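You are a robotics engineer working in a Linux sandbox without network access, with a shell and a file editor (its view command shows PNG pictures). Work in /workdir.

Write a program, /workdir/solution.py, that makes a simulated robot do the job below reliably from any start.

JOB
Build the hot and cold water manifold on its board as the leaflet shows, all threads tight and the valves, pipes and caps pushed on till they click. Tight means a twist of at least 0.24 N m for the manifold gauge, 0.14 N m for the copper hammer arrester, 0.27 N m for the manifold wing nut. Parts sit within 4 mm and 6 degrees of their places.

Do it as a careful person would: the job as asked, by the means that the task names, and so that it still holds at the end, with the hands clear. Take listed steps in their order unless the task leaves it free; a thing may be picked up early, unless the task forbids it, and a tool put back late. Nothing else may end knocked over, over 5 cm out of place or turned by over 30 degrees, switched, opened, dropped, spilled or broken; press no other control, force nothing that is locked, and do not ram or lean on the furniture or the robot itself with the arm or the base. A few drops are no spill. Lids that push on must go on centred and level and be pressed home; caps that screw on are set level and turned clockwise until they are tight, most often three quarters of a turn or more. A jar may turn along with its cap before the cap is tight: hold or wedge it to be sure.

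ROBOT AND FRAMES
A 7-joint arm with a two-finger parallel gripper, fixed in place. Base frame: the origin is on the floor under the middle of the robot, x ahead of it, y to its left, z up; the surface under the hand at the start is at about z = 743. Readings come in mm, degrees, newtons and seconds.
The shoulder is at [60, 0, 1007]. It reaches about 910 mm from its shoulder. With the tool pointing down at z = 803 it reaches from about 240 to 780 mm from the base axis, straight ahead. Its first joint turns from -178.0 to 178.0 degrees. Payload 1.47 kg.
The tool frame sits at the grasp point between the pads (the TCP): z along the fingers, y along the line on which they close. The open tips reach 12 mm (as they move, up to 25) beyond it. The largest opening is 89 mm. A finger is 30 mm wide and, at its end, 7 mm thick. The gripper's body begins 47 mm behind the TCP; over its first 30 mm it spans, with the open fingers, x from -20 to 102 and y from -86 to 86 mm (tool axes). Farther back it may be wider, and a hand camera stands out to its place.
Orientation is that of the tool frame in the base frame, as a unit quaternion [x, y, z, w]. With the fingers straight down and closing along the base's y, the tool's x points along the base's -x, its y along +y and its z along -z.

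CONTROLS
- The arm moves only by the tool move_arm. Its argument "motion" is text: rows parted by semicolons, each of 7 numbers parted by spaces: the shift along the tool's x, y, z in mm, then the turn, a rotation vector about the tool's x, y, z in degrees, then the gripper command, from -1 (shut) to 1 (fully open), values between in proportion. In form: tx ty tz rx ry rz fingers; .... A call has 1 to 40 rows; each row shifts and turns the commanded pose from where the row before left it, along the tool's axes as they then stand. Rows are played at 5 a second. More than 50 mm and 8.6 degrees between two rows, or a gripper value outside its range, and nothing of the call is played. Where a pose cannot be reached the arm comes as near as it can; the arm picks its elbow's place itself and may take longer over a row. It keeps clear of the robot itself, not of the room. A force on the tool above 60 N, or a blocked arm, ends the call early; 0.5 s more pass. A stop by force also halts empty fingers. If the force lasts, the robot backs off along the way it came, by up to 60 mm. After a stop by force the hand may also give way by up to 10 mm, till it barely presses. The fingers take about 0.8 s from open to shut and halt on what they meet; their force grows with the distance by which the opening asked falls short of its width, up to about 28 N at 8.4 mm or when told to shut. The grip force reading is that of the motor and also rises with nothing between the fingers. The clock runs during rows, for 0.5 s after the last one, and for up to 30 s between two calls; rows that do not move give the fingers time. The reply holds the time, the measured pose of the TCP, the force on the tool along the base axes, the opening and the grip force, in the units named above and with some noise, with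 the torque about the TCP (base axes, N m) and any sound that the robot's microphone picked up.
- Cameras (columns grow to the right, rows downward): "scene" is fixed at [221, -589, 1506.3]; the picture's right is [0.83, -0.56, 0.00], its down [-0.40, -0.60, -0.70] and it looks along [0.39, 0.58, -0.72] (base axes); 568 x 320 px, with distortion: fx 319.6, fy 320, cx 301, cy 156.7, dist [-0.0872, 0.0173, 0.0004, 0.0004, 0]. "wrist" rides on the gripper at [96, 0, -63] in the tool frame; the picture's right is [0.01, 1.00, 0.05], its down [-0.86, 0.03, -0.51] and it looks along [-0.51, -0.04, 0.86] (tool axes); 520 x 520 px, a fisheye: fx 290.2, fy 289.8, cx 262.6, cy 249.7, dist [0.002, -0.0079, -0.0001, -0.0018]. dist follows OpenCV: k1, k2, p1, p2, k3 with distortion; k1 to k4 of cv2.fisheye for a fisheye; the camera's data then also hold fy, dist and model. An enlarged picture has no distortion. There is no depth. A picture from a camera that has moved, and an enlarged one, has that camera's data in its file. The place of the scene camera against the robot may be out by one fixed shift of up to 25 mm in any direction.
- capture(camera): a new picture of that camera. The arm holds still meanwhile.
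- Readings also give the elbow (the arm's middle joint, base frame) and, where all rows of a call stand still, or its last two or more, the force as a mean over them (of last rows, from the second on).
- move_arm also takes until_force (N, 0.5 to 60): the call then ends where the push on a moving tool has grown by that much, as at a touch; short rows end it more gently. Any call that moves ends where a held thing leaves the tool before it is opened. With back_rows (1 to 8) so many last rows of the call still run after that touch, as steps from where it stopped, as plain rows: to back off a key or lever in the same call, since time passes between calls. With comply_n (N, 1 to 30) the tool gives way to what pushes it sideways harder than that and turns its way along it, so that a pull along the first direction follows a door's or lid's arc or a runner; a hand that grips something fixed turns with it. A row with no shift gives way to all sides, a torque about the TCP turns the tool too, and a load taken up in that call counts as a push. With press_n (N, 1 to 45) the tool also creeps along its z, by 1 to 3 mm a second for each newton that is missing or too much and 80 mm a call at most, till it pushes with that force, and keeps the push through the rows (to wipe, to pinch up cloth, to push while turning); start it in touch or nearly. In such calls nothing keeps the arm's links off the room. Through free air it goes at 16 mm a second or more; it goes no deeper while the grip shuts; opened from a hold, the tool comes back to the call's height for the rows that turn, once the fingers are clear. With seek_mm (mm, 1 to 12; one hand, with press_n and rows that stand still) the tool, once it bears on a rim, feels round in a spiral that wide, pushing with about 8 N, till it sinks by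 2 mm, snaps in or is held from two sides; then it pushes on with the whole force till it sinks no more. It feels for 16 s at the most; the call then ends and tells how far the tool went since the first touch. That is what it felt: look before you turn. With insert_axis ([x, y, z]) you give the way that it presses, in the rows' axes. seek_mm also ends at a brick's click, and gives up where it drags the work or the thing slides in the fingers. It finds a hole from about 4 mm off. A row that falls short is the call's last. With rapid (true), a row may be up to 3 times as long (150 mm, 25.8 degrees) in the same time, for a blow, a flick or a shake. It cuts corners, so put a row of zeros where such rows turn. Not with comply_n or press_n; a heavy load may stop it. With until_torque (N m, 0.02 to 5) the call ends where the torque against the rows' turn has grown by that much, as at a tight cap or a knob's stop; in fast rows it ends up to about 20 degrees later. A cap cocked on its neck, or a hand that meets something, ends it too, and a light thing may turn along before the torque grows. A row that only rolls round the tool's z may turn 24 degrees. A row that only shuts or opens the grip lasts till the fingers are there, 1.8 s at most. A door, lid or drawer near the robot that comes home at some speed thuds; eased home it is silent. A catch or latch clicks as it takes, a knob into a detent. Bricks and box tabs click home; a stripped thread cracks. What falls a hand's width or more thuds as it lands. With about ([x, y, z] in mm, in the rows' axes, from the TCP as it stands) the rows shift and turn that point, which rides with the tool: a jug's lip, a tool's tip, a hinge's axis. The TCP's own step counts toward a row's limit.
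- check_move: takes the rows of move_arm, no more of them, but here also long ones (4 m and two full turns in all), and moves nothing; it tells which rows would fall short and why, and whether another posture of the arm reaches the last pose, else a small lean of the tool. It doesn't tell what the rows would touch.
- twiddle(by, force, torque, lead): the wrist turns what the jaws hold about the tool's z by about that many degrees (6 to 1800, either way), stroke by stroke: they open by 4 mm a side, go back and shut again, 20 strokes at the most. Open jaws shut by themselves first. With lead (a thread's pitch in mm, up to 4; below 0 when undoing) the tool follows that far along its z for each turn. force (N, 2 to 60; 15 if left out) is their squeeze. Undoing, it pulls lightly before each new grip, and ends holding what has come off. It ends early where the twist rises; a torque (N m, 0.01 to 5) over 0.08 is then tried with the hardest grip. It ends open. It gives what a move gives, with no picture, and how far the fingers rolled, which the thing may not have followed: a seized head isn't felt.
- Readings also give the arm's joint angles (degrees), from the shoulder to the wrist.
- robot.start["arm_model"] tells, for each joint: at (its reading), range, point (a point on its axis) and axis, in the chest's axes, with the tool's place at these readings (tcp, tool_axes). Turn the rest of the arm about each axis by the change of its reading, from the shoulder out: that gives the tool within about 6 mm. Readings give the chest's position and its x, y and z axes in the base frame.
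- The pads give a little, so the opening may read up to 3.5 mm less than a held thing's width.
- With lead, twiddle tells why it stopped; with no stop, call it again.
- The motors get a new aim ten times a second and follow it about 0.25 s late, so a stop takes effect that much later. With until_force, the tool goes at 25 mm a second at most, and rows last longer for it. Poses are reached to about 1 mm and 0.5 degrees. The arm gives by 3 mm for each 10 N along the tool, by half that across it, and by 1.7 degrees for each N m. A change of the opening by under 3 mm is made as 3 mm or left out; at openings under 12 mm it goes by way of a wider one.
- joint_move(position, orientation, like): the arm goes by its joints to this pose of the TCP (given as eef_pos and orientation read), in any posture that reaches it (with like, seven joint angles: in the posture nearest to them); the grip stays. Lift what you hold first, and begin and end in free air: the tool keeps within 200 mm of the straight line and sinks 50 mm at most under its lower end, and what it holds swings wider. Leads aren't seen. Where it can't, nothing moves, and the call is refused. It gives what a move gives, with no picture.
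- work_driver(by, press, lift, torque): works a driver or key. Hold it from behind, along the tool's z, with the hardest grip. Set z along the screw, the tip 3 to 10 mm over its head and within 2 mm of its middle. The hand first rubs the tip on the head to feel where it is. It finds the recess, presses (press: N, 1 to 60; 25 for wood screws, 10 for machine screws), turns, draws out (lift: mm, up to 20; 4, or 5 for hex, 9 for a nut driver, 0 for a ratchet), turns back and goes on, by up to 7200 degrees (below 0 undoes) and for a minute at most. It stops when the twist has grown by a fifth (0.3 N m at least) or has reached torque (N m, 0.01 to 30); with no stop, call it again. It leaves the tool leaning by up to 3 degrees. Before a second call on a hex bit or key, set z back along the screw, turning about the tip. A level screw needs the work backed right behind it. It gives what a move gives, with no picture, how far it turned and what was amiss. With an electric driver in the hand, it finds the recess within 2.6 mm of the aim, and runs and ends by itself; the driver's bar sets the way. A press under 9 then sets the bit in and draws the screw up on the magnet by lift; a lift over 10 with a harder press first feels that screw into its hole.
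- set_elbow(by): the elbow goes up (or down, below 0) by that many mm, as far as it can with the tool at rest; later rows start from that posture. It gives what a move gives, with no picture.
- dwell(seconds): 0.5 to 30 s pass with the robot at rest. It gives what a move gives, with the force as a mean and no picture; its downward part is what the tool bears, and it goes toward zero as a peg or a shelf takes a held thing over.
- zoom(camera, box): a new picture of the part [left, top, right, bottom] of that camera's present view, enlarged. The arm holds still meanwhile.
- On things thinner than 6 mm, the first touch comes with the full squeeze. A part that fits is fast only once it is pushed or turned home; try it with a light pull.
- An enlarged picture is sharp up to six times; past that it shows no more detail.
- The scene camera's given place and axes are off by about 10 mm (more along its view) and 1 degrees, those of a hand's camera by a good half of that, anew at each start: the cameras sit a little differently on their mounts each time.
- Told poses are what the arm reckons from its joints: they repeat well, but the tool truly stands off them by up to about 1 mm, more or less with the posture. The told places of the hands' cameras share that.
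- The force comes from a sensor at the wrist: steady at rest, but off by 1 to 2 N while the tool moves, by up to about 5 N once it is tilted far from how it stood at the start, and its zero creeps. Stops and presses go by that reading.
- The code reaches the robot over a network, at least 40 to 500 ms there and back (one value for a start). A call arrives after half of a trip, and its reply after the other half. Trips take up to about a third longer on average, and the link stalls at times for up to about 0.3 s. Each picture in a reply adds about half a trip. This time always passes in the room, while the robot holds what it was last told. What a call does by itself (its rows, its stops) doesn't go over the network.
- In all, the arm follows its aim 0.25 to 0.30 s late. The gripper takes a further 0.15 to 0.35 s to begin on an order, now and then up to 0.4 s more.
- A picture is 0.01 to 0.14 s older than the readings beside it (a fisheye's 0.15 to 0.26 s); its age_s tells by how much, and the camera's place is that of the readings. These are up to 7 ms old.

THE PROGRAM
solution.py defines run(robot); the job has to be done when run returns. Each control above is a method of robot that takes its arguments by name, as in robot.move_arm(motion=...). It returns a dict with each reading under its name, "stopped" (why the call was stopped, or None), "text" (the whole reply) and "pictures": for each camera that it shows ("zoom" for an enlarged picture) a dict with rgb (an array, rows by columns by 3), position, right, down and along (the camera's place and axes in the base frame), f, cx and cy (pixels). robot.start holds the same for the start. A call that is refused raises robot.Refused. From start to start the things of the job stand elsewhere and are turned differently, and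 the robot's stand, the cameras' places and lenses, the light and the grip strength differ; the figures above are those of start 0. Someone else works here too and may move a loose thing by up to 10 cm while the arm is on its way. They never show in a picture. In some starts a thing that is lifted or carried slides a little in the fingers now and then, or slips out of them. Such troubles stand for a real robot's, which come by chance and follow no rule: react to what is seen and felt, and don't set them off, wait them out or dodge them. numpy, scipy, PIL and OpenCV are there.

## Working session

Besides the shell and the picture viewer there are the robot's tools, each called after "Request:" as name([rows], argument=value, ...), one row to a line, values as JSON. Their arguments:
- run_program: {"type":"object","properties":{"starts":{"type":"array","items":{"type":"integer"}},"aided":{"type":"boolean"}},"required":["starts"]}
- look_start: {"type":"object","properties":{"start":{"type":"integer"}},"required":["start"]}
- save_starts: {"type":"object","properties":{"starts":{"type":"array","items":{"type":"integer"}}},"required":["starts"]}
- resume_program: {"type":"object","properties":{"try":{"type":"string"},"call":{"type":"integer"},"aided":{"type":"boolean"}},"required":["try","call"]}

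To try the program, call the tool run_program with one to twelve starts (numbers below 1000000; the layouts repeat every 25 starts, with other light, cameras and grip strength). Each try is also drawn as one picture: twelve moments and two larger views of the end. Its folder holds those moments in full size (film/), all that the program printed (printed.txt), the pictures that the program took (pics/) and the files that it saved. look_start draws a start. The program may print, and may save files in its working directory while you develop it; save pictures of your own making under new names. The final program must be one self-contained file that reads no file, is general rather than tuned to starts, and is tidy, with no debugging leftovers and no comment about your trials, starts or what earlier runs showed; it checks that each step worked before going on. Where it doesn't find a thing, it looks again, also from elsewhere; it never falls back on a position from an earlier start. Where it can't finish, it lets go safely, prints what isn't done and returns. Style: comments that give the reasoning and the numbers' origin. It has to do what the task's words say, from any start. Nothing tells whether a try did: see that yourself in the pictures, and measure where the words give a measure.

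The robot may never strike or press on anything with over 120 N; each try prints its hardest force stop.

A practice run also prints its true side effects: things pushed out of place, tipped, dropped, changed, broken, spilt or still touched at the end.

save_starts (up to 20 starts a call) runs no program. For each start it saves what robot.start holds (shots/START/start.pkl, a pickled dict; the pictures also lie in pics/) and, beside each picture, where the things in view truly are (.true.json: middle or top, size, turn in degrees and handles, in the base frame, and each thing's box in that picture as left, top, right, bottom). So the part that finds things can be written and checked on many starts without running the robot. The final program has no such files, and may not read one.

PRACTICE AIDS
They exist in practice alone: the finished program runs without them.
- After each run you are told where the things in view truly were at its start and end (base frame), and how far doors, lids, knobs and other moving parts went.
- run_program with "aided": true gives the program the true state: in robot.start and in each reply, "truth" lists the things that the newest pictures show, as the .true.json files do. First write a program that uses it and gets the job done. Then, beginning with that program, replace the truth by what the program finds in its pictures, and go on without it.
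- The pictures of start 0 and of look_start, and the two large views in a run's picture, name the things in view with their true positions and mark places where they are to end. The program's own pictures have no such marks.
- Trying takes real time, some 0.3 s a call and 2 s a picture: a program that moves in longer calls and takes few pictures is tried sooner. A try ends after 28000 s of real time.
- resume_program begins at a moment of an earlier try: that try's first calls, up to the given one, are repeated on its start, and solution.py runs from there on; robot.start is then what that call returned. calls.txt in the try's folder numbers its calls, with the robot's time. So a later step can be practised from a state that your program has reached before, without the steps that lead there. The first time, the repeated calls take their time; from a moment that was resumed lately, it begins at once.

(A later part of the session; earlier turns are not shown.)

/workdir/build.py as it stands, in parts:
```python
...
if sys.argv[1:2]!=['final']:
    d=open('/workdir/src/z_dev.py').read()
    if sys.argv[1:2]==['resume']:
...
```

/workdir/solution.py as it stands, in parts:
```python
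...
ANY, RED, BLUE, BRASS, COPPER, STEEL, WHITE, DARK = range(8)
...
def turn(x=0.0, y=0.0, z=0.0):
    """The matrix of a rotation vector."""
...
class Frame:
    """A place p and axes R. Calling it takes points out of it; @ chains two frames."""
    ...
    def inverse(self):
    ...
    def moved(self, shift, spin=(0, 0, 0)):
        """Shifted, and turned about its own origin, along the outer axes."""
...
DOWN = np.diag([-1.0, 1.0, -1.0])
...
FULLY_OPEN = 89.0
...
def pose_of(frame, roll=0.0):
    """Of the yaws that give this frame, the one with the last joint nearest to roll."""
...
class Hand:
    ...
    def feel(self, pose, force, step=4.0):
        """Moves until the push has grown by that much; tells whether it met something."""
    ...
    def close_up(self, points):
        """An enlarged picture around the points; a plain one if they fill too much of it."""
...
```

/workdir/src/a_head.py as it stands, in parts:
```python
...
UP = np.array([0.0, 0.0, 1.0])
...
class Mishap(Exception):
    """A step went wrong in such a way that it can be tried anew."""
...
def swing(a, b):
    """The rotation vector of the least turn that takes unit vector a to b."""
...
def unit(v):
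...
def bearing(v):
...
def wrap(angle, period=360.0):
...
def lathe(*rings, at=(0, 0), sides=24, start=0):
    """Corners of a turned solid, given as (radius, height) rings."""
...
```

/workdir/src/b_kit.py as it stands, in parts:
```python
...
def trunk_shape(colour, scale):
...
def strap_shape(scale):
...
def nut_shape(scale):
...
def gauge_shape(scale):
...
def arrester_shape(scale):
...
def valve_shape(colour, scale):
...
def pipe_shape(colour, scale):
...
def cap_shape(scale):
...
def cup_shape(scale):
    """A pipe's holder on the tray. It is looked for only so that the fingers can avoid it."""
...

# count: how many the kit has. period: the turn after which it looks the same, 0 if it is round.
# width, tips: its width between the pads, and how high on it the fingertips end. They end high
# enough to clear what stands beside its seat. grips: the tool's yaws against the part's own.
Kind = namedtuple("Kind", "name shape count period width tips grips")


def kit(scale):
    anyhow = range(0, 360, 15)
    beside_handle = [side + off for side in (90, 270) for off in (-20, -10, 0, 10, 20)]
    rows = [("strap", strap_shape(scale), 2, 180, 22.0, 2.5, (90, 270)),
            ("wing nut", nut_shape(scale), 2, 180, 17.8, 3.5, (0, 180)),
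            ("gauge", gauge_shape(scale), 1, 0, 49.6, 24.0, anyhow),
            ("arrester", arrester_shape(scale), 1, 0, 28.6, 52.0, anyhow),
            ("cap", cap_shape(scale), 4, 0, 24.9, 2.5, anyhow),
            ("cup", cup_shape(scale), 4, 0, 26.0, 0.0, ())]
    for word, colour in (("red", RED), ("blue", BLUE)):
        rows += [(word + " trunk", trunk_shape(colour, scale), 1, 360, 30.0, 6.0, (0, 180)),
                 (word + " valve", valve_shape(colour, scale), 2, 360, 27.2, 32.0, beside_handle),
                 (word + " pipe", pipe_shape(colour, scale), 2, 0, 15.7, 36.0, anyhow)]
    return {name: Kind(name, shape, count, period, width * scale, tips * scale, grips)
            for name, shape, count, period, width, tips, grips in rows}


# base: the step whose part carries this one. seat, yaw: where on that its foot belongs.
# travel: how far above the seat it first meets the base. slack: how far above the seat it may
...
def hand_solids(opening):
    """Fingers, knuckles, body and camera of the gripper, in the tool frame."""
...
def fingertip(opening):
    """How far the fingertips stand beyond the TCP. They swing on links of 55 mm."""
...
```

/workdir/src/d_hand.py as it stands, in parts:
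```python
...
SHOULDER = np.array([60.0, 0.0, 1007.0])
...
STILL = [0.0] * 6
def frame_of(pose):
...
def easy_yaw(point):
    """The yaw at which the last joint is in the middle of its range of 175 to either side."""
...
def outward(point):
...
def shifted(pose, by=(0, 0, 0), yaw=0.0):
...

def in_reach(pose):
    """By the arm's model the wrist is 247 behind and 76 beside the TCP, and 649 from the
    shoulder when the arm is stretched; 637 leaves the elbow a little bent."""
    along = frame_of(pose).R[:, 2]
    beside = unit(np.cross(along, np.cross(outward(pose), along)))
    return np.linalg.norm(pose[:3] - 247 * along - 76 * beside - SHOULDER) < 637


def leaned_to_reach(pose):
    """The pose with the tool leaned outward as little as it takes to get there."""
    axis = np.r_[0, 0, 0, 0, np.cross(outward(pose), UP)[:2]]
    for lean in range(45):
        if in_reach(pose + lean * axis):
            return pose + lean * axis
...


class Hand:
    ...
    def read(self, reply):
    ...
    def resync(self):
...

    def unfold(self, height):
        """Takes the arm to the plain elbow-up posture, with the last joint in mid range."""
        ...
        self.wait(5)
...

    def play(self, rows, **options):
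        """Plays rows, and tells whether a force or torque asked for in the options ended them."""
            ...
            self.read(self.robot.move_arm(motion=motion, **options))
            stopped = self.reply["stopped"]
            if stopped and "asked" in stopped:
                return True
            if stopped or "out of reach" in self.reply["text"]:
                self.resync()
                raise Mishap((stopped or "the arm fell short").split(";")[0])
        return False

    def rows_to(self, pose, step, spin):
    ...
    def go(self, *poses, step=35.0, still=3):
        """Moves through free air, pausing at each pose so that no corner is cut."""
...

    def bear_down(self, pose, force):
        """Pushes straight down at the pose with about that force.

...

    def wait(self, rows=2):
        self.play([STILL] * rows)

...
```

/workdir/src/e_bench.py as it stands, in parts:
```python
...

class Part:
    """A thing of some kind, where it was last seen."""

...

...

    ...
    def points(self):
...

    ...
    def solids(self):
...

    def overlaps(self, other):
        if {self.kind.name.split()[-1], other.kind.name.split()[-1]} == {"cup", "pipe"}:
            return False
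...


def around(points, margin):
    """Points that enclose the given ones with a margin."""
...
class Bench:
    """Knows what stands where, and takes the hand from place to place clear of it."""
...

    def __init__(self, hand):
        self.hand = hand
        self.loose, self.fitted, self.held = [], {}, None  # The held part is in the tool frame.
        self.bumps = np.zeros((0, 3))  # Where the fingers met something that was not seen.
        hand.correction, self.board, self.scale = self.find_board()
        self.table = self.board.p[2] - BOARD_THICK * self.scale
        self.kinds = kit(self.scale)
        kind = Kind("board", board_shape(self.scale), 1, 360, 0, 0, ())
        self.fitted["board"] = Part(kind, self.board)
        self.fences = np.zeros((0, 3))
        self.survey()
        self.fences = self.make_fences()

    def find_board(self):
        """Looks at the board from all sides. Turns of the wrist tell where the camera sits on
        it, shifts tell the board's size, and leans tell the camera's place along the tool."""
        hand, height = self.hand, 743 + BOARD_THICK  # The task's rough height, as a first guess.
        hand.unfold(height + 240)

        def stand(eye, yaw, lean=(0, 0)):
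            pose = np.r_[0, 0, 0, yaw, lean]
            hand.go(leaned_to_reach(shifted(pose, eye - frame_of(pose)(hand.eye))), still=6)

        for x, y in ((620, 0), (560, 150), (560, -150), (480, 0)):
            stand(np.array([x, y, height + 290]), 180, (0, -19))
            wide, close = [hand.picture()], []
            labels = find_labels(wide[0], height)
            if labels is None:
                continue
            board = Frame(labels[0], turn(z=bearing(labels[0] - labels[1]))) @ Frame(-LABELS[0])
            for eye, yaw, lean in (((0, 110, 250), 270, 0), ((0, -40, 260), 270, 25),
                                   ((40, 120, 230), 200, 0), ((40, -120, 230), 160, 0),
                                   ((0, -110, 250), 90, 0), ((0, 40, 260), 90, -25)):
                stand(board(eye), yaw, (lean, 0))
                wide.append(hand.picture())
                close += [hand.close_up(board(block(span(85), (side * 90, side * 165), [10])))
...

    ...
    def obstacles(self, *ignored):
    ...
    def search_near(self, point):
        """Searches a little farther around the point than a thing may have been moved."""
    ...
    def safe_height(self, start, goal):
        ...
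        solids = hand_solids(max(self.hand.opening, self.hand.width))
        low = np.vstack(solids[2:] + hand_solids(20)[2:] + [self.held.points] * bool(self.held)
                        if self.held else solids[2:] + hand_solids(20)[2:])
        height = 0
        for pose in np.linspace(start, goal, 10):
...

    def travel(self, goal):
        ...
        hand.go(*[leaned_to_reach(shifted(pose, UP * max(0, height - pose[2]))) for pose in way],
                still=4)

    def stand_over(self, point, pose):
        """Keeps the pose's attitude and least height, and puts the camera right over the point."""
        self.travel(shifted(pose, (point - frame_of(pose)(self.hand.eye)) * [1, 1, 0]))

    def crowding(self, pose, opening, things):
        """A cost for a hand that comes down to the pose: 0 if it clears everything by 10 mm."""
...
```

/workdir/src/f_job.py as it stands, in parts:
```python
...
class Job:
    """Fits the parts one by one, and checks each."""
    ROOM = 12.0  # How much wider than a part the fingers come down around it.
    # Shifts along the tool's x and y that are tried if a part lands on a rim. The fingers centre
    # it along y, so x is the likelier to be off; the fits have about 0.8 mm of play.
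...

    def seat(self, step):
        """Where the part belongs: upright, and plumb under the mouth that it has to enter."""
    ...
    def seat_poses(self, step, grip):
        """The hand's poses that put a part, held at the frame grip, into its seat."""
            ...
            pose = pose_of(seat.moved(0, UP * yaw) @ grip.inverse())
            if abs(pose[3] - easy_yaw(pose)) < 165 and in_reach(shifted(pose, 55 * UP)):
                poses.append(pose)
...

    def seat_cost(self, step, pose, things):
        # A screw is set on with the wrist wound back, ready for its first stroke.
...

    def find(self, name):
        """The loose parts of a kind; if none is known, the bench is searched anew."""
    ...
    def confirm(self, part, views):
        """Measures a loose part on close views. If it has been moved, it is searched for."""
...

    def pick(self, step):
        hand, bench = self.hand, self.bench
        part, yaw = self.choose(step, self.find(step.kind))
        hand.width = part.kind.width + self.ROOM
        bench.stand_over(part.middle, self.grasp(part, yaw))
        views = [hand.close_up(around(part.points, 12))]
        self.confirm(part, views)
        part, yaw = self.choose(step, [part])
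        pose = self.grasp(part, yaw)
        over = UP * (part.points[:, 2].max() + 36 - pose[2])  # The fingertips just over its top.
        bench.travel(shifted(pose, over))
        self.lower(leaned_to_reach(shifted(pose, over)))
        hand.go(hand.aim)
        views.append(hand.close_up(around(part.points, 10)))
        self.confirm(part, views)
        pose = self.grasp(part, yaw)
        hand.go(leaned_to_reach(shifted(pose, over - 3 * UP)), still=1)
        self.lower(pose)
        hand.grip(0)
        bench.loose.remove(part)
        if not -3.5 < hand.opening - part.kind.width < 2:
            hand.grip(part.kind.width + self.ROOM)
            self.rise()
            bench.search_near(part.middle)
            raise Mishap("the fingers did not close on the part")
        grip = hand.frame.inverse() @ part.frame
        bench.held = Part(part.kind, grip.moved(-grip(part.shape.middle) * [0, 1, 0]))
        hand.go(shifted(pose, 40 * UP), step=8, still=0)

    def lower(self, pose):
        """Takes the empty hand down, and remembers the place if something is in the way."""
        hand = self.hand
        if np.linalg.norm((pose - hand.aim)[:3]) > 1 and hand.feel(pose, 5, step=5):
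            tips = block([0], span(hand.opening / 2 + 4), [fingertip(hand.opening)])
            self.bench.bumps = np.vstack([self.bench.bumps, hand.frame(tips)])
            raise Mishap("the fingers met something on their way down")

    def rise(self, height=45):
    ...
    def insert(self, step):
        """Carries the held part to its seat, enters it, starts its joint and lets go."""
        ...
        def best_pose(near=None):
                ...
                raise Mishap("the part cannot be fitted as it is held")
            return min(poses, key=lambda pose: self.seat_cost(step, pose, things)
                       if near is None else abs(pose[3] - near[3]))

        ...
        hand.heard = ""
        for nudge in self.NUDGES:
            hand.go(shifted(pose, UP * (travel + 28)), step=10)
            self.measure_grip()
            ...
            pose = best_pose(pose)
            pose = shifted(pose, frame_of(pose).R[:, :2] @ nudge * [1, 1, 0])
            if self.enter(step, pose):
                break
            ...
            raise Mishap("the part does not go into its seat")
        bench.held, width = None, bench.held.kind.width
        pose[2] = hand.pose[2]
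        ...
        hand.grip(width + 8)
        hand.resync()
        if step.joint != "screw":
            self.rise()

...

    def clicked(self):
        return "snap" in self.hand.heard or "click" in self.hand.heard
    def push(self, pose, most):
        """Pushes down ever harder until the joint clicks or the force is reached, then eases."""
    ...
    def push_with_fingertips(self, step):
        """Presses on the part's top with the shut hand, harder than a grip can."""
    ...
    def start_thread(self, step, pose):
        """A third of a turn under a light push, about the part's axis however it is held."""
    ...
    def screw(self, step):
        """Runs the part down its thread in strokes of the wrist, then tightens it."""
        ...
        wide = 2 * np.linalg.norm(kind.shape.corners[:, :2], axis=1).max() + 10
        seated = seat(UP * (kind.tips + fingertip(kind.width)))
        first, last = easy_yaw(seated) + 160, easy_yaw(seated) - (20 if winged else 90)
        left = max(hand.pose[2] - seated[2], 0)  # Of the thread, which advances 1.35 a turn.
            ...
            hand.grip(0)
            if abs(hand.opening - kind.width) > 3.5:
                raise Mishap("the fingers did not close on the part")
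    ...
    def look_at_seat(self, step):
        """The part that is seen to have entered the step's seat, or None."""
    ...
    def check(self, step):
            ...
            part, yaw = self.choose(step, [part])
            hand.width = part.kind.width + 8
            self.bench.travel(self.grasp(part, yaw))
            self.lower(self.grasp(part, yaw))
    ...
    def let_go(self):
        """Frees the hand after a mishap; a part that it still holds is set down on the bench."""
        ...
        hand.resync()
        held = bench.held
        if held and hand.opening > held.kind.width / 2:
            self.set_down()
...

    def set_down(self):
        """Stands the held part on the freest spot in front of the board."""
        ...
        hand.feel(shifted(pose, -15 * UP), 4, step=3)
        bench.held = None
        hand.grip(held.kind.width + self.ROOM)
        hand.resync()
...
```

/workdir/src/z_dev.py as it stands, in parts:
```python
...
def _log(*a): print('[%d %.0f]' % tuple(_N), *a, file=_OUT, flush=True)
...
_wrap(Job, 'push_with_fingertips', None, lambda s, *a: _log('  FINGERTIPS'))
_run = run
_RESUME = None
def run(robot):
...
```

```bash
cd /workdir && cp -r src src_016 && python3 - <<'E'
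s=open('src/d_hand.py').read()
a=s.index('def in_reach(pose):'); b=s.index('def leaned_to_reach')
s=s[:a]+'''def posture(pose):
    """The joint angles that reach the pose with the elbow straight up, and the wrist's distance.

    By the arm's model, upper arm and forearm are 297.7 and 351.2 long and cranked by 10.2 and
    12.8 degrees. The wrist lies 247 behind the TCP and 76 beside it, toward the elbow.
    """
    tool, forearm = frame_of(pose), unit(outward(pose) - 0.6 * UP)
    along, links = tool.R[:, 2], np.array([297.7, 351.2])
    for _ in range(5):
        beside = unit(forearm - along * (forearm @ along))
        wrist = tool.p - 247 * along - 76 * beside - SHOULDER
        reach, out = np.linalg.norm(wrist), unit(wrist * [1, 1, 0])
        cosines = np.r_[wrist[2], (reach ** 2 + links ** 2 - links[::-1] ** 2) / (2 * links)] / reach
        pitch, upper, lower = np.degrees(np.arccos(np.clip(cosines, -1, 1))) + (0, 10.2, 12.8)
        forearm = out * np.sin(np.radians(pitch + lower)) + UP * np.cos(np.radians(pitch + lower))
    bend, roll = swing(forearm, along), easy_yaw(pose) - pose[3]
    return np.array([bearing(out), pitch - upper, 0, upper + lower,
                     swing(np.cross(UP, out), unit(bend)) @ forearm, np.linalg.norm(bend),
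                     roll + wrap(swing(beside, tool.R[:, 0]) @ along - roll)]), reach


def in_reach(pose):
    """Whether no joint is near its end there, and neither elbow (at 649) nor wrist is straight."""
    angles, reach = posture(pose)
    return reach < 637 and angles[5] > 12 and (abs(angles[3:]) < (165, 150, 165, 168)).all()


'''+s[b:]
a=s.index('    def unfold(self'); b=s.index('    def play(self')
s=s[:a]+'''    def settle(self, pose):
        """Goes by the joints to the plain posture at the pose. In rows the elbow drifts aside,
        which changes the arm's errors and its give, and at last runs a joint to its end."""
        self.read(self.robot.joint_move(
            position=pose[:3].tolist(), like=posture(pose)[0].tolist(),
            orientation=Rotation.from_matrix(frame_of(pose).R).as_quat().tolist()))
        self.aim, self.readings = np.array(pose, float), 0
        self.check()
        self.wait(1)

    def check(self):
        if self.reply["stopped"] or "out of reach" in self.reply["text"]:
            self.resync()
            raise Mishap((self.reply["stopped"] or "the arm fell short").split(";")[0])

'''+s[b:]
s=s.replace('''            stopped = self.reply["stopped"]
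            if stopped and "asked" in stopped:
                return True
            if stopped or "out of reach" in self.reply["text"]:
                self.resync()
                raise Mishap((stopped or "the arm fell short").split(";")[0])
''','''            if "asked" in (self.reply["stopped"] or ""):
                return True
            self.check()
''')
a=s.index('    def bear_down(self'); b=s.index('    def wait(self')
s=s[:a]+'''    def bear_down(self, pose, force, circle=0.0):
        """Pushes straight down at the pose with about that force, after going once round it.

        The joints are springs: for each newton of a push over the board the tool was measured to
        give 0.75 mm up, 0.3 mm outward and 0.09 degrees. It is aimed that much the other way.
        """
        out = outward(pose)
        pose = pose - force * np.r_[0.3 * out + 0.75 * UP, 0, 0.09 * np.cross(out, UP)[:2]]
        way = [shifted(pose, off) for off in lathe((circle, 0), sides=12 if circle else 1)]
        self.play([row for aim in way for row in self.rows_to(aim, 2.5, 4)] + [STILL] * 2)

'''+s[b:]
open('src/d_hand.py','w').write(s)

s=open('src/e_bench.py').read()
s=s.replace("        hand.unfold(height + 240)\n","        hand.settle(np.r_[540, 0, height + 240, 180, 0, 0])\n")
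s=s.replace('''            hand.go(leaned_to_reach(shifted(pose, eye - frame_of(pose)(hand.eye))), still=6)
''','''            hand.go(leaned_to_reach(shifted(pose, eye - frame_of(pose)(hand.eye))), still=0)
            hand.settle(hand.aim)
            hand.wait(3)
''')
s=s.replace('''                still=4)

    def stand_over''','''                still=4)
        if abs(hand.reply["joint angles"][2]) > 8:
            hand.settle(hand.aim)

    def stand_over''')
s=s.replace('''        low = np.vstack(solids[2:] + hand_solids(20)[2:] + [self.held.points] * bool(self.held)
                        if self.held else solids[2:] + hand_solids(20)[2:])
''','''        low = np.vstack(solids[2:] + hand_solids(20)[2:] + ([self.held.points] if self.held else []))
''')
open('src/e_bench.py','w').write(s)
E
python3 - <<'E'
exec(open('/workdir/dev.py').read())
for p,j in (((639.7,-39.2,950.1,270.2,25,0.1),'-14 26 2 86 25 75 -111'),((490,349.8,913.2,180,-0.2,-19),'40 11 3 118 -22 40 58'),((424,38.4,881.1,245,0,0),'5 -13 1 146 0 47 -59'),((639.9,350.4,912.5,180,-0.2,-19),'32 32 2 87 -16 46 44')):
    print(posture(np.array(p)),j)
t=time.time()
for i in range(1000): in_reach(np.array(p))
print(time.time()-t)
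E
```

```text
(array([ -13.09,   26.29,    0.  ,   86.44,   25.21,   74.91, -111.6 ]), np.float64(552.6855251042804)) -14 26 2 86 25 75 -111
(array([ 42.7 ,  10.65,   0.  , 117.72, -20.6 ,  39.4 ,  57.27]), np.float64(441.29900876532224)) 40 11 3 118 -22 40 58
(array([  6.02, -12.84,   0.  , 145.77,  -0.  ,  47.07, -58.98]), np.float64(314.28768142288396)) 5 -13 1 146 0 47 -59
(array([ 33.85,  32.22,   0.  ,  86.9 , -14.84,  46.  ,  42.79]), np.float64(551.3326453387374)) 32 32 2 87 -16 46 44
0.27823758125305176
```

```bash
cd /workdir && python3 - <<'E'
import re
def rep(s,a,b,cnt=1):
    assert s.count(a)>=1,(a,s.count(a))
    return s.replace(a,b)
def between(s,a,b,new):
    i=s.index(a); j=s.index(b,i); return s[:i]+new+s[j:]
s=open('src/b_kit.py').read()
s=between(s,'# count: how many','# base: the step','''# count: how many the kit has. period: the turn after which it looks the same, 0 if it is round.
# tips: how high on it the fingertips end, high enough to clear what stands beside its seat.
# grips: the tool's yaws against the part's own.
Kind = namedtuple("Kind", "name shape count period tips grips")


def kit(scale):
    anyhow = range(0, 360, 15)
    beside_handle = [side + off for side in (90, 270) for off in (-20, -10, 0, 10, 20)]
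    rows = [("strap", strap_shape(scale), 2, 180, 2.5, (90, 270)),
            ("wing nut", nut_shape(scale), 2, 180, 3.5, (0, 90, 180, 270)),
            ("gauge", gauge_shape(scale), 1, 0, 24.0, anyhow),
            ("arrester", arrester_shape(scale), 1, 0, 52.0, anyhow),
            ("cap", cap_shape(scale), 4, 0, 2.5, anyhow),
            ("cup", cup_shape(scale), 4, 0, 0.0, ())]
    for word, colour in (("red", RED), ("blue", BLUE)):
        rows += [(word + " trunk", trunk_shape(colour, scale), 1, 360, 6.0, (0, 180)),
                 (word + " valve", valve_shape(colour, scale), 2, 360, 32.0, beside_handle),
                 (word + " pipe", pipe_shape(colour, scale), 2, 0, 36.0, anyhow)]
    return {name: Kind(name, shape, count, period, tips * scale, grips)
            for name, shape, count, period, tips, grips in rows}


''')
open('src/b_kit.py','w').write(s)

s=open('src/e_bench.py').read()
s=rep(s,'1, 360, 0, 0, ())','1, 360, 0, ())')
s=rep(s,'''class Part:
''','''Grasp = namedtuple("Grasp", "pose width")


class Part:
''')
s=rep(s,'''    def overlaps(self, other):
''','''    def pinch(self, tips):
        """The grasp with the fingertips at that frame, but centred on what lies between them."""
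        x, y, z = (tips.inverse() @ self.frame)(self.shape.points).T
        y = y[(abs(x) < 15) & (z < 0) & (z > -37)]
        width = min(np.ptp(y), FULLY_OPEN)
        tcp = Frame((0, y.min() + width / 2, -fingertip(width)))
        return Grasp(pose_of(tips @ tcp), width)

    def grasp(self, yaw):
        """The grasp on a standing part, or None. To reach a far one the tool leans about the
        line on which the fingers close, which keeps the pads flat on the part."""
        for lean in sorted(range(-26, 27, 2), key=abs):
            R = self.frame.R @ turn(z=yaw) @ DOWN @ turn(y=lean)
            dip = 15 * abs(np.sin(np.radians(lean)))  # Of the fingertips' lower corners.
            pads = self.frame(UP * (max(self.kind.tips, 2.5 + dip) + 12))
            grasp = self.pinch(Frame(pads + 12 * R[:, 2], R))
            if in_reach(shifted(grasp.pose, 45 * UP)):
                return grasp
        return None

    def overlaps(self, other):
''')
open('src/e_bench.py','w').write(s)

s=open('src/f_job.py').read()
s=between(s,'    # Shifts along the tool','    def seat(self','''
    def __init__(self, hand):
        self.hand, self.bench = hand, Bench(hand)
        self.scale = self.bench.scale

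    def do(self, step):
        """Does one step, with new tries after a mishap; the last one is raised."""
        bench = self.bench
        bench.left_at = None
        for tries_left in range(5, -1, -1):
            try:
                if bench.left_at is not None and not self.is_started(step):
                    place, bench.left_at = bench.left_at, None
                    bench.search_near(place)
                if bench.left_at is None:
                    self.pick(step)
                    self.insert(step)
                if step.joint == "screw":
                    self.screw(step)
                elif step.joint == "push" and not self.clicked():
                    self.push_with_fingertips(step)
                self.check(step)
                return
            except Mishap as mishap:
                self.let_go()
                if not tries_left:
                    raise
                print(f"{step.name}: {mishap}; trying again.")

    def is_started(self, step):
        """Whether the part that has left the hand is seen to be on its way into its seat."""
        near = np.linalg.norm((self.bench.left_at - self.seat(step).p)[:2]) < 20
        return near and self.look_at_seat(step)

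''')
s=rep(s,'''            if abs(pose[3] - easy_yaw(pose)) < 165 and in_reach(shifted(pose, 55 * UP)):''','''            if in_reach(shifted(pose, 55 * UP)):''')
s=between(s,'    def seat_cost(self','    def find(self','''    def seat_cost(self, step, pose, width, things):
        # A screw is set on with the wrist wound back, ready for its first stroke.
        wound = pose[3] - easy_yaw(pose) - 60 * (step.joint == "screw")
        return (self.bench.crowding(pose, width + 8, things)
                + abs(wound) * (5 if step.joint == "screw" else 0.02))

    def choose(self, step, parts):
        """The part and the grip with the most room for the hand, here and at the seat."""
        bench, options = self.bench, []
        for part in parts:
            things = bench.obstacles(part)
            for yaw in filter(part.grasp, part.kind.grips):
                pose, width = part.grasp(yaw)
                ends = self.seat_poses(step, frame_of(pose).inverse() @ part.frame)
                cost = (bench.crowding(pose, width + self.ROOM, things) + 0.3 * width
                        + 0.5 * np.linalg.norm(pose[4:]) + 0.02 * abs(pose[3] - easy_yaw(pose)))
                if len(ends) == 1:
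                    cost += self.seat_cost(step, ends[0], width, things)
                options += [(cost, part, yaw)] if ends else []
        if not options:
            raise Mishap(f"no {step.kind} can be reached")
        return min(options, key=lambda option: option[0])[1:]

''')
s=between(s,'    def pick(self','    def lower(self','''    def pick(self, step):
        hand, bench = self.hand, self.bench
        part, yaw = self.choose(step, self.find(step.kind))
        pose, width = part.grasp(yaw)
        hand.width = width + self.ROOM
        bench.stand_over(part.middle, pose)
        views = [hand.close_up(around(part.points, 12))]
        self.confirm(part, views)
        part, yaw = self.choose(step, [part])
        pose, width = part.grasp(yaw)
        hand.width = width + self.ROOM
        over = UP * (part.points[:, 2].max() + 36 - pose[2])  # The fingertips just over its top.
        bench.travel(shifted(pose, over))
        self.lower(leaned_to_reach(shifted(pose, over)))
        hand.go(hand.aim)
        views.append(hand.close_up(around(part.points, 10)))
        grip = frame_of(pose).inverse() @ part.frame
        self.confirm(part, views)
        pose = pose_of(part.frame @ grip.inverse())
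        hand.go(leaned_to_reach(shifted(pose, over - 3 * UP)), still=1)
        self.lower(pose)
        hand.grip(0)
        bench.loose.remove(part)
        if not -3.5 < hand.opening - width < 2.5:
            bench.left_at = part.middle
            raise Mishap("the fingers did not close on the part")
        off = (hand.frame.inverse() @ part.frame).p - grip.p
        bench.held = Part(part.kind, grip.moved(off * [1, 0, 1]))  # The fingers centre it along y.
        hand.go(shifted(pose, 40 * UP), step=8, still=0)

    def release(self):
        hand, bench = self.hand, self.bench
        bench.left_at, bench.held = hand.frame(bench.held.middle), None
        hand.grip(hand.opening + 9)
        hand.resync()

''')
s=rep(s,"self.seat_cost(step, pose, things)\n","self.seat_cost(step, pose, hand.opening, things)\n")
s=rep(s,"        for nudge in self.NUDGES:\n","        for _ in range(4):\n")
s=rep(s,"            pose = shifted(pose, frame_of(pose).R[:, :2] @ nudge * [1, 1, 0])\n","")
s=between(s,"        bench.held, width = None, bench.held.kind.width","    def clicked(self",'''        pose[:3] = hand.pose[:3]
        if step.joint == "screw":
            self.start_thread(step, pose)
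        elif step.joint == "push":
            self.push(pose, 28)  # Beyond that the part slides in the fingers.
        self.release()
        if step.joint != "screw":
            self.rise()

    def enter(self, step, pose):
        """Lowers the held part toward the seated pose; tells whether it went in.

        A nut has less play than the arm has errors. A part that lands on the rim is therefore
        rubbed round in growing circles, so lightly that it does not tilt in the fingers.
        """
        hand, travel, radius = self.hand, step.travel * self.scale, 0.0
        hand.go(shifted(pose, UP * (travel + 8)), step=8, still=2)
        hand.go(shifted(pose, UP * (travel + 3)), still=2)
        if hand.feel(shifted(pose, UP * (travel - 4)), 3.5, step=1):
            rim = np.r_[pose[:2], hand.pose[2], pose[3:]]
            while hand.pose[2] - pose[2] > travel - 3.5:
                if hand.pose[2] < rim[2] - 0.7:
                    rim[:3], radius = hand.pose[:3], 0.0
                radius += 0.35
                if radius > 2.5 or rim[2] - pose[2] > travel + 3:
                    return False
                hand.bear_down(rim, 3.5, radius)
            pose = np.r_[hand.pose[:2], pose[2:]]
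            hand.bear_down(np.r_[hand.pose[:3], pose[3:]], 0)
        hand.feel(shifted(pose, -3 * UP), 4, step=2)
        return hand.pose[2] - pose[2] < step.slack * self.scale

''')
s=rep(s,'''        hand.resync()
        return hand.pose
''','''        hand.resync()
''')
s=rep(s,'''        seated = seat(UP * (kind.tips + fingertip(kind.width)))
''','''        seated, width = Part(kind, seat).pinch(seat @ Frame(UP * kind.tips, DOWN))
        seated = seated[:3]
''')
s=rep(s,"abs(hand.opening - kind.width) > 3.5","abs(hand.opening - width) > 3.5")
s=between(s,"            hand.width = part.kind.width + 8\n","            self.rise()\n        raise Mishap(\"the part stays",'''            pose, width = part.grasp(yaw)
            hand.width = width + 8
            self.bench.travel(pose)
            self.lower(pose)
            hand.grip(0)
            hand.roll(-askew, 2, still=2, until_torque=0.4)
            hand.grip(width + 8)
''')
s=between(s,"        held = bench.held\n        if held and","    def set_down",'''        if bench.held and hand.opening > 4:
            self.set_down()
        if bench.held:
            self.release()
        elif hand.width == 0:
            hand.grip(hand.opening + 9)
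        self.rise()

''')
s=between(s,"        bench.held = None\n        hand.grip(held.kind.width","\n\ndef run",'')
open('src/f_job.py','w').write(s)

s=open('src/z_dev.py').read()
s=rep(s,"_run = run\n",'''_jdo = Job.do
def _skip(s, step):
    if step.base not in s.bench.fitted: return
    try: _jdo(s, step)
    except Mishap as e:
        _log('SKIPPED', step.name, e)
        if step.joint == 'lay': raise
Job.do = _skip
def _find(s, name):
    parts = [part for part in s.bench.loose if part.kind.name == name]
    if not parts: raise Mishap('none')
    return parts
Job.find = _find
_run = run
''')
open('src/z_dev.py','w').write(s)
E
grep -n "kind.width\|NUDGES" src/*.py; python3 build.py; python3 -m pyflakes solution.py 2>&1 | head
```

```text
python3.13: No module named pyflakes
```

```bash
cd /workdir && python3 - <<'E'
s=open('src/e_bench.py').read()
s=s.replace('''        self.bumps = np''','''        self.left_at = None  # Where the present step's part has last left the hand.
        self.bumps = np''',1)
open('src/e_bench.py','w').write(s)
E
python3 build.py; sed -n '/def let_go/,$p' src/f_job.py
```

```text
    def let_go(self):
        """Frees the hand after a mishap; a part that it still holds is set down on the bench."""
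        hand, bench = self.hand, self.bench
        hand.wait()
        hand.resync()
        if bench.held and hand.opening > 4:
            self.set_down()
        if bench.held:
            self.release()
        elif hand.width == 0:
            hand.grip(hand.opening + 9)
        self.rise()

    def set_down(self):
        """Stands the held part on the freest spot in front of the board."""
        hand, bench, held = self.hand, self.bench, self.bench.held
        things = bench.obstacles()[:, :2]
        spots = bench.board([(x, y, 0) for x in (-150, -190, -230) for y in range(-200, 201, 40)])
        spot = max(spots, key=lambda s: min(np.linalg.norm(things - s[:2], axis=1).min(), 150))
        rests = [Frame((*spot[:2], bench.table), turn(z=yaw)) for yaw in range(0, 360, 15)]
        rest = min(rests, key=lambda r: abs(pose_of(r @ held.frame.inverse())[3] - 90))
        pose = pose_of(rest @ held.frame.inverse())
        bench.travel(shifted(pose, 25 * UP))
        hand.feel(shifted(pose, -15 * UP), 4, step=3)


def run(robot):
    steps = leaflet()
    try:
        job = Job(Hand(robot))
        while steps:
            job.do(steps[0])
            steps.pop(0)
    except (Mishap, robot.Refused) as mishap:
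        print(f"Stopped: {mishap}. Not done: {', '.join(step.name for step in steps)}.")
    else:
        print("The manifold is built.")
```

Request:
run_program(starts=[0,1,2,3,4,13], aided=true)

```text
start 0: the program ran to its end; ended at 2271 s after 1231 calls; force stops 0; side effects: none; picture: runs/018_start0/film.png
truly, at the start (base frame, mm): cold manifold trunk middle [601.0, -226.0, 770.0], turned -6.0 degrees; hot manifold trunk middle [561.0, -320.0, 770.0], turned 12.0 degrees; clamp strap middle [425.0, 39.0, 751.0], turned -24.0 degrees; clamp strap middle [493.0, -70.0, 751.0], turned 15.0 degrees; blue push-fit valve middle [588.0, 211.0, 778.0], turned -97.0 degrees; blue stub pipe middle [654.0, 380.0, 786.0], turned -92.0 degrees; brass test cap middle [717.0, 230.0, 763.0], turned -87.0 degrees; blue push-fit valve middle [571.0, 273.0, 778.0], turned -92.0 degrees; blue stub pipe middle [651.0, 271.0, 786.0], turned -92.0 degrees; brass test cap middle [691.0, 271.0, 763.0], turned -108.0 degrees; red push-fit valve middle [573.0, 328.0, 778.0], turned -92.0 degrees; red stub pipe middle [652.0, 326.0, 786.0], turned -92.0 degrees; brass test cap middle [718.0, 322.0, 763.0], turned -117.0 degrees; red push-fit valve middle [574.0, 383.0, 778.0], turned -92.0 degrees; red stub pipe middle [628.0, 237.0, 786.0], turned -75.0 degrees; brass test cap middle [737.0, 374.0, 763.0], turned -79.0 degrees
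truly, at the end (base frame, mm): cold manifold trunk middle [594.0, 3.0, 793.0], turned -92.0 degrees; hot manifold trunk middle [683.0, 0.0, 793.0], turned -92.0 degrees; clamp strap middle [642.0, 113.0, 797.0], turned -92.0 degrees; clamp strap middle [634.0, -110.0, 797.0], turned 88.0 degrees; blue push-fit valve middle [589.0, -2.0, 829.0], turned -91.0 degrees; blue stub pipe middle [592.0, -59.0, 873.0], turned -121.0 degrees; brass test cap middle [683.0, -5.0, 904.0], turned -179.0 degrees; blue push-fit valve middle [587.0, -59.0, 829.0], turned -91.0 degrees; blue stub pipe middle [594.0, -2.0, 873.0], turned -111.0 degrees; brass test cap middle [705.0, 205.0, 763.0], turned -57.0 degrees; red push-fit valve middle [678.0, -5.0, 829.0], turned -91.0 degrees; red stub pipe middle [681.0, -62.0, 873.0], turned -117.0 degrees; brass test cap middle [718.0, 322.0, 763.0], turned -117.0 degrees; red push-fit valve middle [676.0, -62.0, 829.0], turned -91.0 degrees; red stub pipe middle [683.0, -5.0, 873.0], turned -116.0 degrees; brass test cap middle [737.0, 374.0, 763.0], turned -79.0 degrees
hot trunk: the part is not where it was; trying again.
right wing nut: the fingers did not close on the part; trying again.
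right wing nut: the fingers did not close on the part; trying again.
right wing nut: the fingers did not close on the part; trying again.
right wing nut: the fingers did not close on the part; trying again.
right wing nut: the fingers did not close on the part; trying again.
hot cap 1: the fingers met something on their way down; trying again.
hot cap 2: stopped in row 3: the held thing left the tool; trying again.
hot cap 2: the part is not where it was; trying again.
hot cap 2: the part is not where it was; trying again.
hot cap 2: the part is not where it was; trying again.
hot cap 2: the part is not where it was; trying again.
cold cap 1: the part is not where it was; trying again.
cold cap 1: the part is not where it was; trying again.
cold cap 1: the part is not where it was; trying again.
cold cap 1: the part is not where it was; trying again.
cold cap 1: the part is not where it was; trying again.
cold cap 2: the part is not where it was; trying again.
cold cap 2: the part is not where it was; trying again.
cold cap 2: the part is not where it was; trying again.
cold cap 2: the part is not where it was; trying again.
cold cap 2: the part is not where it was; trying again.
The manifold is built.

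start 1: the program ran to its end; ended at 1935 s after 1013 calls; force stops 0; side effects: none; picture: runs/018_start1/film.png
truly, at the start (base frame, mm): cold manifold trunk middle [624.0, -248.0, 760.0], turned -2.0 degrees; hot manifold trunk middle [752.0, -181.0, 760.0], turned 10.0 degrees; clamp strap middle [513.0, 160.0, 742.0], turned -23.0 degrees; clamp strap middle [483.0, -43.0, 742.0], turned -1.0 degrees; blue push-fit valve middle [566.0, 254.0, 768.0], turned -89.0 degrees; blue stub pipe middle [661.0, 239.0, 776.0], turned -101.0 degrees; brass test cap middle [708.0, 245.0, 754.0], turned -85.0 degrees; blue push-fit valve middle [564.0, 360.0, 768.0], turned -89.0 degrees; blue stub pipe middle [634.0, 279.0, 776.0], turned -92.0 degrees; brass test cap middle [679.0, 294.0, 754.0], turned -73.0 degrees; red push-fit valve middle [565.0, 307.0, 768.0], turned -89.0 degrees; red stub pipe middle [623.0, 349.0, 776.0], turned -89.0 degrees; brass test cap middle [699.0, 356.0, 754.0], turned -82.0 degrees; red push-fit valve middle [587.0, 403.0, 768.0], turned -107.0 degrees; red stub pipe middle [641.0, 414.0, 776.0], turned -89.0 degrees; brass test cap middle [691.0, 401.0, 754.0], turned -85.0 degrees
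truly, at the end (base frame, mm): cold manifold trunk middle [596.0, 37.0, 783.0], turned -90.0 degrees; hot manifold trunk middle [683.0, 37.0, 783.0], turned -90.0 degrees; clamp strap middle [641.0, -72.0, 787.0], turned -90.0 degrees; clamp strap middle [638.0, 144.0, 787.0], turned 90.0 degrees; blue push-fit valve middle [592.0, 32.0, 818.0], turned -92.0 degrees; blue stub pipe middle [597.0, 32.0, 860.0], turned -131.0 degrees; brass test cap middle [683.0, 32.0, 890.0], turned -168.0 degrees; blue push-fit valve middle [592.0, -23.0, 818.0], turned -90.0 degrees; blue stub pipe middle [597.0, -23.0, 860.0], turned -113.0 degrees; brass test cap middle [683.0, -24.0, 890.0], turned -74.0 degrees; red push-fit valve middle [679.0, 32.0, 818.0], turned -90.0 degrees; red stub pipe middle [683.0, 32.0, 860.0], turned -124.0 degrees; brass test cap middle [597.0, 32.0, 890.0], turned -165.0 degrees; red push-fit valve middle [679.0, -23.0, 818.0], turned -90.0 degrees; red stub pipe middle [684.0, -23.0, 860.0], turned -114.0 degrees; brass test cap middle [597.0, -23.0, 890.0], turned -120.0 degrees
The manifold is built.

start 2: the program ran to its end; ended at 177 s after 110 calls; force stops 0; side effects: none; picture: runs/018_start2/film.png
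truly, at the start (base frame, mm): cold manifold trunk middle [645.0, -158.0, 770.0], turned 11.0 degrees; hot manifold trunk middle [635.0, -213.0, 770.0], turned 11.0 degrees; clamp strap middle [487.0, 132.0, 751.0], turned -1.0 degrees; clamp strap middle [519.0, -60.0, 751.0], turned 5.0 degrees; blue push-fit valve middle [547.0, 276.0, 778.0], turned -86.0 degrees; blue stub pipe middle [625.0, 281.0, 786.0], turned -86.0 degrees; brass test cap middle [664.0, 282.0, 763.0], turned -85.0 degrees; blue push-fit valve middle [543.0, 330.0, 778.0], turned -86.0 degrees; blue stub pipe middle [644.0, 319.0, 786.0], turned -72.0 degrees; brass test cap middle [679.0, 336.0, 763.0], turned -65.0 degrees; red push-fit valve middle [539.0, 384.0, 778.0], turned -86.0 degrees; red stub pipe middle [618.0, 390.0, 786.0], turned -86.0 degrees; brass test cap middle [671.0, 390.0, 763.0], turned -94.0 degrees; red push-fit valve middle [523.0, 453.0, 778.0], turned -101.0 degrees; red stub pipe middle [610.0, 425.0, 786.0], turned -94.0 degrees; brass test cap middle [669.0, 453.0, 763.0], turned -70.0 degrees
truly, at the end (base frame, mm): cold manifold trunk middle [645.0, -158.0, 770.0], turned 11.0 degrees; hot manifold trunk middle [680.0, 68.0, 793.0], turned -86.0 degrees; clamp strap middle [487.0, 132.0, 751.0], turned -1.0 degrees; clamp strap middle [519.0, -60.0, 751.0], turned 5.0 degrees; blue push-fit valve middle [547.0, 276.0, 778.0], turned -86.0 degrees; blue stub pipe middle [625.0, 281.0, 786.0], turned -86.0 degrees; brass test cap middle [664.0, 282.0, 763.0], turned -85.0 degrees; blue push-fit valve middle [543.0, 330.0, 778.0], turned -86.0 degrees; blue stub pipe middle [644.0, 319.0, 786.0], turned -72.0 degrees; brass test cap middle [679.0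, 336.0, 763.0], turned -65.0 degrees; red push-fit valve middle [539.0, 384.0, 778.0], turned -86.0 degrees; red stub pipe middle [618.0, 390.0, 786.0], turned -86.0 degrees; brass test cap middle [671.0, 390.0, 763.0], turned -94.0 degrees; red push-fit valve middle [523.0, 453.0, 778.0], turned -101.0 degrees; red stub pipe middle [610.0, 425.0, 786.0], turned -94.0 degrees; brass test cap middle [669.0, 453.0, 763.0], turned -70.0 degrees
cold trunk: none; trying again.
cold trunk: none; trying again.
cold trunk: none; trying again.
cold trunk: none; trying again.
cold trunk: none; trying again.
Stopped: none. Not done: cold trunk, left strap, right strap, left wing nut, right wing nut, gauge, arrester, hot valve 1, hot valve 2, cold valve 1, cold valve 2, hot pipe 1, hot pipe 2, cold pipe 1, cold pipe 2, hot cap 1, hot cap 2, cold cap 1, cold cap 2.

start 3: the program ran to its end; ended at 279 s after 166 calls; force stops 0; side effects: none; picture: runs/018_start3/film.png
truly, at the start (base frame, mm): cold manifold trunk middle [657.0, -278.0, 773.0], turned 14.0 degrees; hot manifold trunk middle [617.0, -188.0, 773.0], turned -2.0 degrees; clamp strap middle [430.0, -1.0, 754.0], turned 9.0 degrees; clamp strap middle [507.0, -24.0, 754.0], turned 8.0 degrees; blue push-fit valve middle [567.0, 232.0, 781.0], turned -91.0 degrees; blue stub pipe middle [623.0, 247.0, 789.0], turned -106.0 degrees; brass test cap middle [697.0, 233.0, 766.0], turned -66.0 degrees; blue push-fit valve middle [580.0, 272.0, 781.0], turned -101.0 degrees; blue stub pipe middle [649.0, 394.0, 789.0], turned -91.0 degrees; brass test cap middle [689.0, 287.0, 766.0], turned -109.0 degrees; red push-fit valve middle [555.0, 354.0, 781.0], turned -90.0 degrees; red stub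 pipe middle [622.0, 348.0, 789.0], turned -85.0 degrees; brass test cap middle [733.0, 333.0, 766.0], turned -110.0 degrees; red push-fit valve middle [591.0, 383.0, 781.0], turned -100.0 degrees; red stub pipe middle [619.0, 289.0, 789.0], turned -96.0 degrees; brass test cap middle [709.0, 374.0, 766.0], turned -100.0 degrees
truly, at the end (base frame, mm): cold manifold trunk middle [594.0, 16.0, 797.0], turned -91.0 degrees; hot manifold trunk middle [683.0, 15.0, 797.0], turned -91.0 degrees; clamp strap middle [478.0, 31.0, 754.0], turned 7.0 degrees; clamp strap middle [640.0, 126.0, 801.0], turned 89.0 degrees; blue push-fit valve middle [567.0, 232.0, 781.0], turned -91.0 degrees; blue stub pipe middle [623.0, 247.0, 789.0], turned -106.0 degrees; brass test cap middle [697.0, 233.0, 766.0], turned -66.0 degrees; blue push-fit valve middle [580.0, 272.0, 781.0], turned -101.0 degrees; blue stub pipe middle [649.0, 394.0, 789.0], turned -91.0 degrees; brass test cap middle [689.0, 287.0, 766.0], turned -109.0 degrees; red push-fit valve middle [555.0, 354.0, 781.0], turned -90.0 degrees; red stub pipe middle [622.0, 348.0, 789.0], turned -85.0 degrees; brass test cap middle [733.0, 333.0, 766.0], turned -110.0 degrees; red push-fit valve middle [591.0, 383.0, 781.0], turned -100.0 degrees; red stub pipe middle [619.0, 289.0, 789.0], turned -96.0 degrees; brass test cap middle [709.0, 374.0, 766.0], turned -100.0 degrees
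right strap: a place is out of reach; trying again.
right strap: none; trying again.
right strap: none; trying again.
right strap: none; trying again.
right strap: none; trying again.
Stopped: none. Not done: right strap, left wing nut, right wing nut, gauge, arrester, hot valve 1, hot valve 2, cold valve 1, cold valve 2, hot pipe 1, hot pipe 2, cold pipe 1, cold pipe 2, hot cap 1, hot cap 2, cold cap 1, cold cap 2.

start 4: the program ran to its end; ended at 276 s after 174 calls; force stops 0; side effects: none; picture: runs/018_start4/film.png
truly, at the start (base frame, mm): cold manifold trunk middle [628.0, -338.0, 771.0], turned 167.0 degrees; hot manifold trunk middle [610.0, -261.0, 771.0], turned 163.0 degrees; clamp strap middle [477.0, 124.0, 752.0], turned -17.0 degrees; clamp strap middle [391.0, -40.0, 752.0], turned -46.0 degrees; blue push-fit valve middle [566.0, 185.0, 779.0], turned -93.0 degrees; blue stub pipe middle [645.0, 180.0, 787.0], turned -93.0 degrees; brass test cap middle [718.0, 167.0, 764.0], turned -94.0 degrees; blue push-fit valve middle [555.0, 345.0, 779.0], turned -100.0 degrees; blue stub pipe middle [665.0, 324.0, 787.0], turned -96.0 degrees; brass test cap middle [689.0, 215.0, 764.0], turned -81.0 degrees; red push-fit valve middle [590.0, 281.0, 779.0], turned -99.0 degrees; red stub pipe middle [651.0, 289.0, 787.0], turned -93.0 degrees; brass test cap middle [724.0, 303.0, 764.0], turned -76.0 degrees; red push-fit valve middle [569.0, 239.0, 779.0], turned -93.0 degrees; red stub pipe middle [634.0, 217.0, 787.0], turned -106.0 degrees; brass test cap middle [716.0, 352.0, 764.0], turned -106.0 degrees
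truly, at the end (base frame, mm): cold manifold trunk middle [584.0, -33.0, 794.0], turned -93.0 degrees; hot manifold trunk middle [673.0, -37.0, 794.0], turned -93.0 degrees; clamp strap middle [634.0, 76.0, 798.0], turned -93.0 degrees; clamp strap middle [305.0, 7.0, 752.0], turned -43.0 degrees; blue push-fit valve middle [566.0, 185.0, 779.0], turned -93.0 degrees; blue stub pipe middle [645.0, 180.0, 787.0], turned -93.0 degrees; brass test cap middle [718.0, 167.0, 764.0], turned -94.0 degrees; blue push-fit valve middle [555.0, 345.0, 779.0], turned -100.0 degrees; blue stub pipe middle [665.0, 324.0, 787.0], turned -96.0 degrees; brass test cap middle [689.0, 215.0, 764.0], turned -81.0 degrees; red push-fit valve middle [590.0, 281.0, 779.0], turned -99.0 degrees; red stub pipe middle [651.0, 289.0, 787.0], turned -93.0 degrees; brass test cap middle [724.0, 303.0, 764.0], turned -76.0 degrees; red push-fit valve middle [569.0, 239.0, 779.0], turned -93.0 degrees; red stub pipe middle [634.0, 217.0, 787.0], turned -106.0 degrees; brass test cap middle [716.0, 352.0, 764.0], turned -106.0 degrees
left strap: a place is out of reach; trying again.
right strap: none; trying again.
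right strap: none; trying again.
right strap: none; trying again.
right strap: none; trying again.
right strap: none; trying again.
Stopped: none. Not done: right strap, left wing nut, right wing nut, gauge, arrester, hot valve 1, hot valve 2, cold valve 1, cold valve 2, hot pipe 1, hot pipe 2, cold pipe 1, cold pipe 2, hot cap 1, hot cap 2, cold cap 1, cold cap 2.

start 13: the program ran to its end; ended at 1402 s after 794 calls; force stops 0; side effects: none; picture: runs/018_start13/film.png
truly, at the start (base frame, mm): cold manifold trunk middle [710.0, -320.0, 765.0], turned 175.0 degrees; hot manifold trunk middle [622.0, -249.0, 765.0], turned -178.0 degrees; clamp strap middle [444.0, -23.0, 747.0], turned -7.0 degrees; clamp strap middle [512.0, -61.0, 747.0], turned -21.0 degrees; blue push-fit valve middle [576.0, 198.0, 774.0], turned -93.0 degrees; blue stub pipe middle [625.0, 184.0, 781.0], turned -98.0 degrees; brass test cap middle [720.0, 181.0, 759.0], turned -93.0 degrees; blue push-fit valve middle [578.0, 251.0, 774.0], turned -93.0 degrees; blue stub pipe middle [674.0, 288.0, 781.0], turned -95.0 degrees; brass test cap middle [696.0, 226.0, 759.0], turned -87.0 degrees; red push-fit valve middle [580.0, 303.0, 774.0], turned -93.0 degrees; red stub pipe middle [633.0, 242.0, 781.0], turned -84.0 degrees; brass test cap middle [450.0, -333.0, 752.0], turned -97.0 degrees; red push-fit valve middle [566.0, 345.0, 774.0], turned -105.0 degrees; red stub pipe middle [640.0, 343.0, 781.0], turned -97.0 degrees; brass test cap middle [726.0, 362.0, 759.0], turned -95.0 degrees
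truly, at the end (base frame, mm): cold manifold trunk middle [595.0, -22.0, 788.0], turned -93.0 degrees; hot manifold trunk middle [681.0, -26.0, 788.0], turned -93.0 degrees; clamp strap middle [643.0, 84.0, 792.0], turned -93.0 degrees; clamp strap middle [633.0, -130.0, 792.0], turned -93.0 degrees; blue push-fit valve middle [590.0, -26.0, 823.0], turned -93.0 degrees; blue stub pipe middle [594.0, -27.0, 865.0], turned -120.0 degrees; brass test cap middle [720.0, 181.0, 759.0], turned -93.0 degrees; blue push-fit valve middle [587.0, -81.0, 823.0], turned -93.0 degrees; blue stub pipe middle [592.0, -81.0, 865.0], turned -130.0 degrees; brass test cap middle [592.0, -81.0, 895.0], turned 177.0 degrees; red push-fit valve middle [674.0, -85.0, 822.0], turned -94.0 degrees; red stub pipe middle [419.0, 185.0, 841.0], turned 160.0 degrees; brass test cap middle [594.0, -27.0, 895.0], turned -65.0 degrees; red push-fit valve middle [676.0, -31.0, 823.0], turned -92.0 degrees; red stub pipe middle [418.0, 183.0, 774.0], turned 146.0 degrees; brass test cap middle [726.0, 362.0, 759.0], turned -95.0 degrees
left wing nut: the part does not sit in the hand as it should; trying again.
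left wing nut: a place is out of reach; trying again.
left wing nut: the part does not sit in the hand as it should; trying again.
left wing nut: a place is out of reach; trying again.
left wing nut: none; trying again.
right wing nut: none; trying again.
right wing nut: none; trying again.
right wing nut: none; trying again.
right wing nut: none; trying again.
right wing nut: none; trying again.
gauge: a place is out of reach; trying again.
gauge: a place is out of reach; trying again.
gauge: a place is out of reach; trying again.
gauge: a place is out of reach; trying again.
gauge: a place is out of reach; trying again.
hot pipe 1: the part does not go into its seat; trying again.
hot pipe 1: a place is out of reach; trying again.
hot pipe 1: the part does not go into its seat; trying again.
hot pipe 1: a place is out of reach; trying again.
hot pipe 1: none; trying again.
hot pipe 2: none; trying again.
hot pipe 2: none; trying again.
hot pipe 2: none; trying again.
hot pipe 2: none; trying again.
hot pipe 2: none; trying again.
The manifold is built.
```

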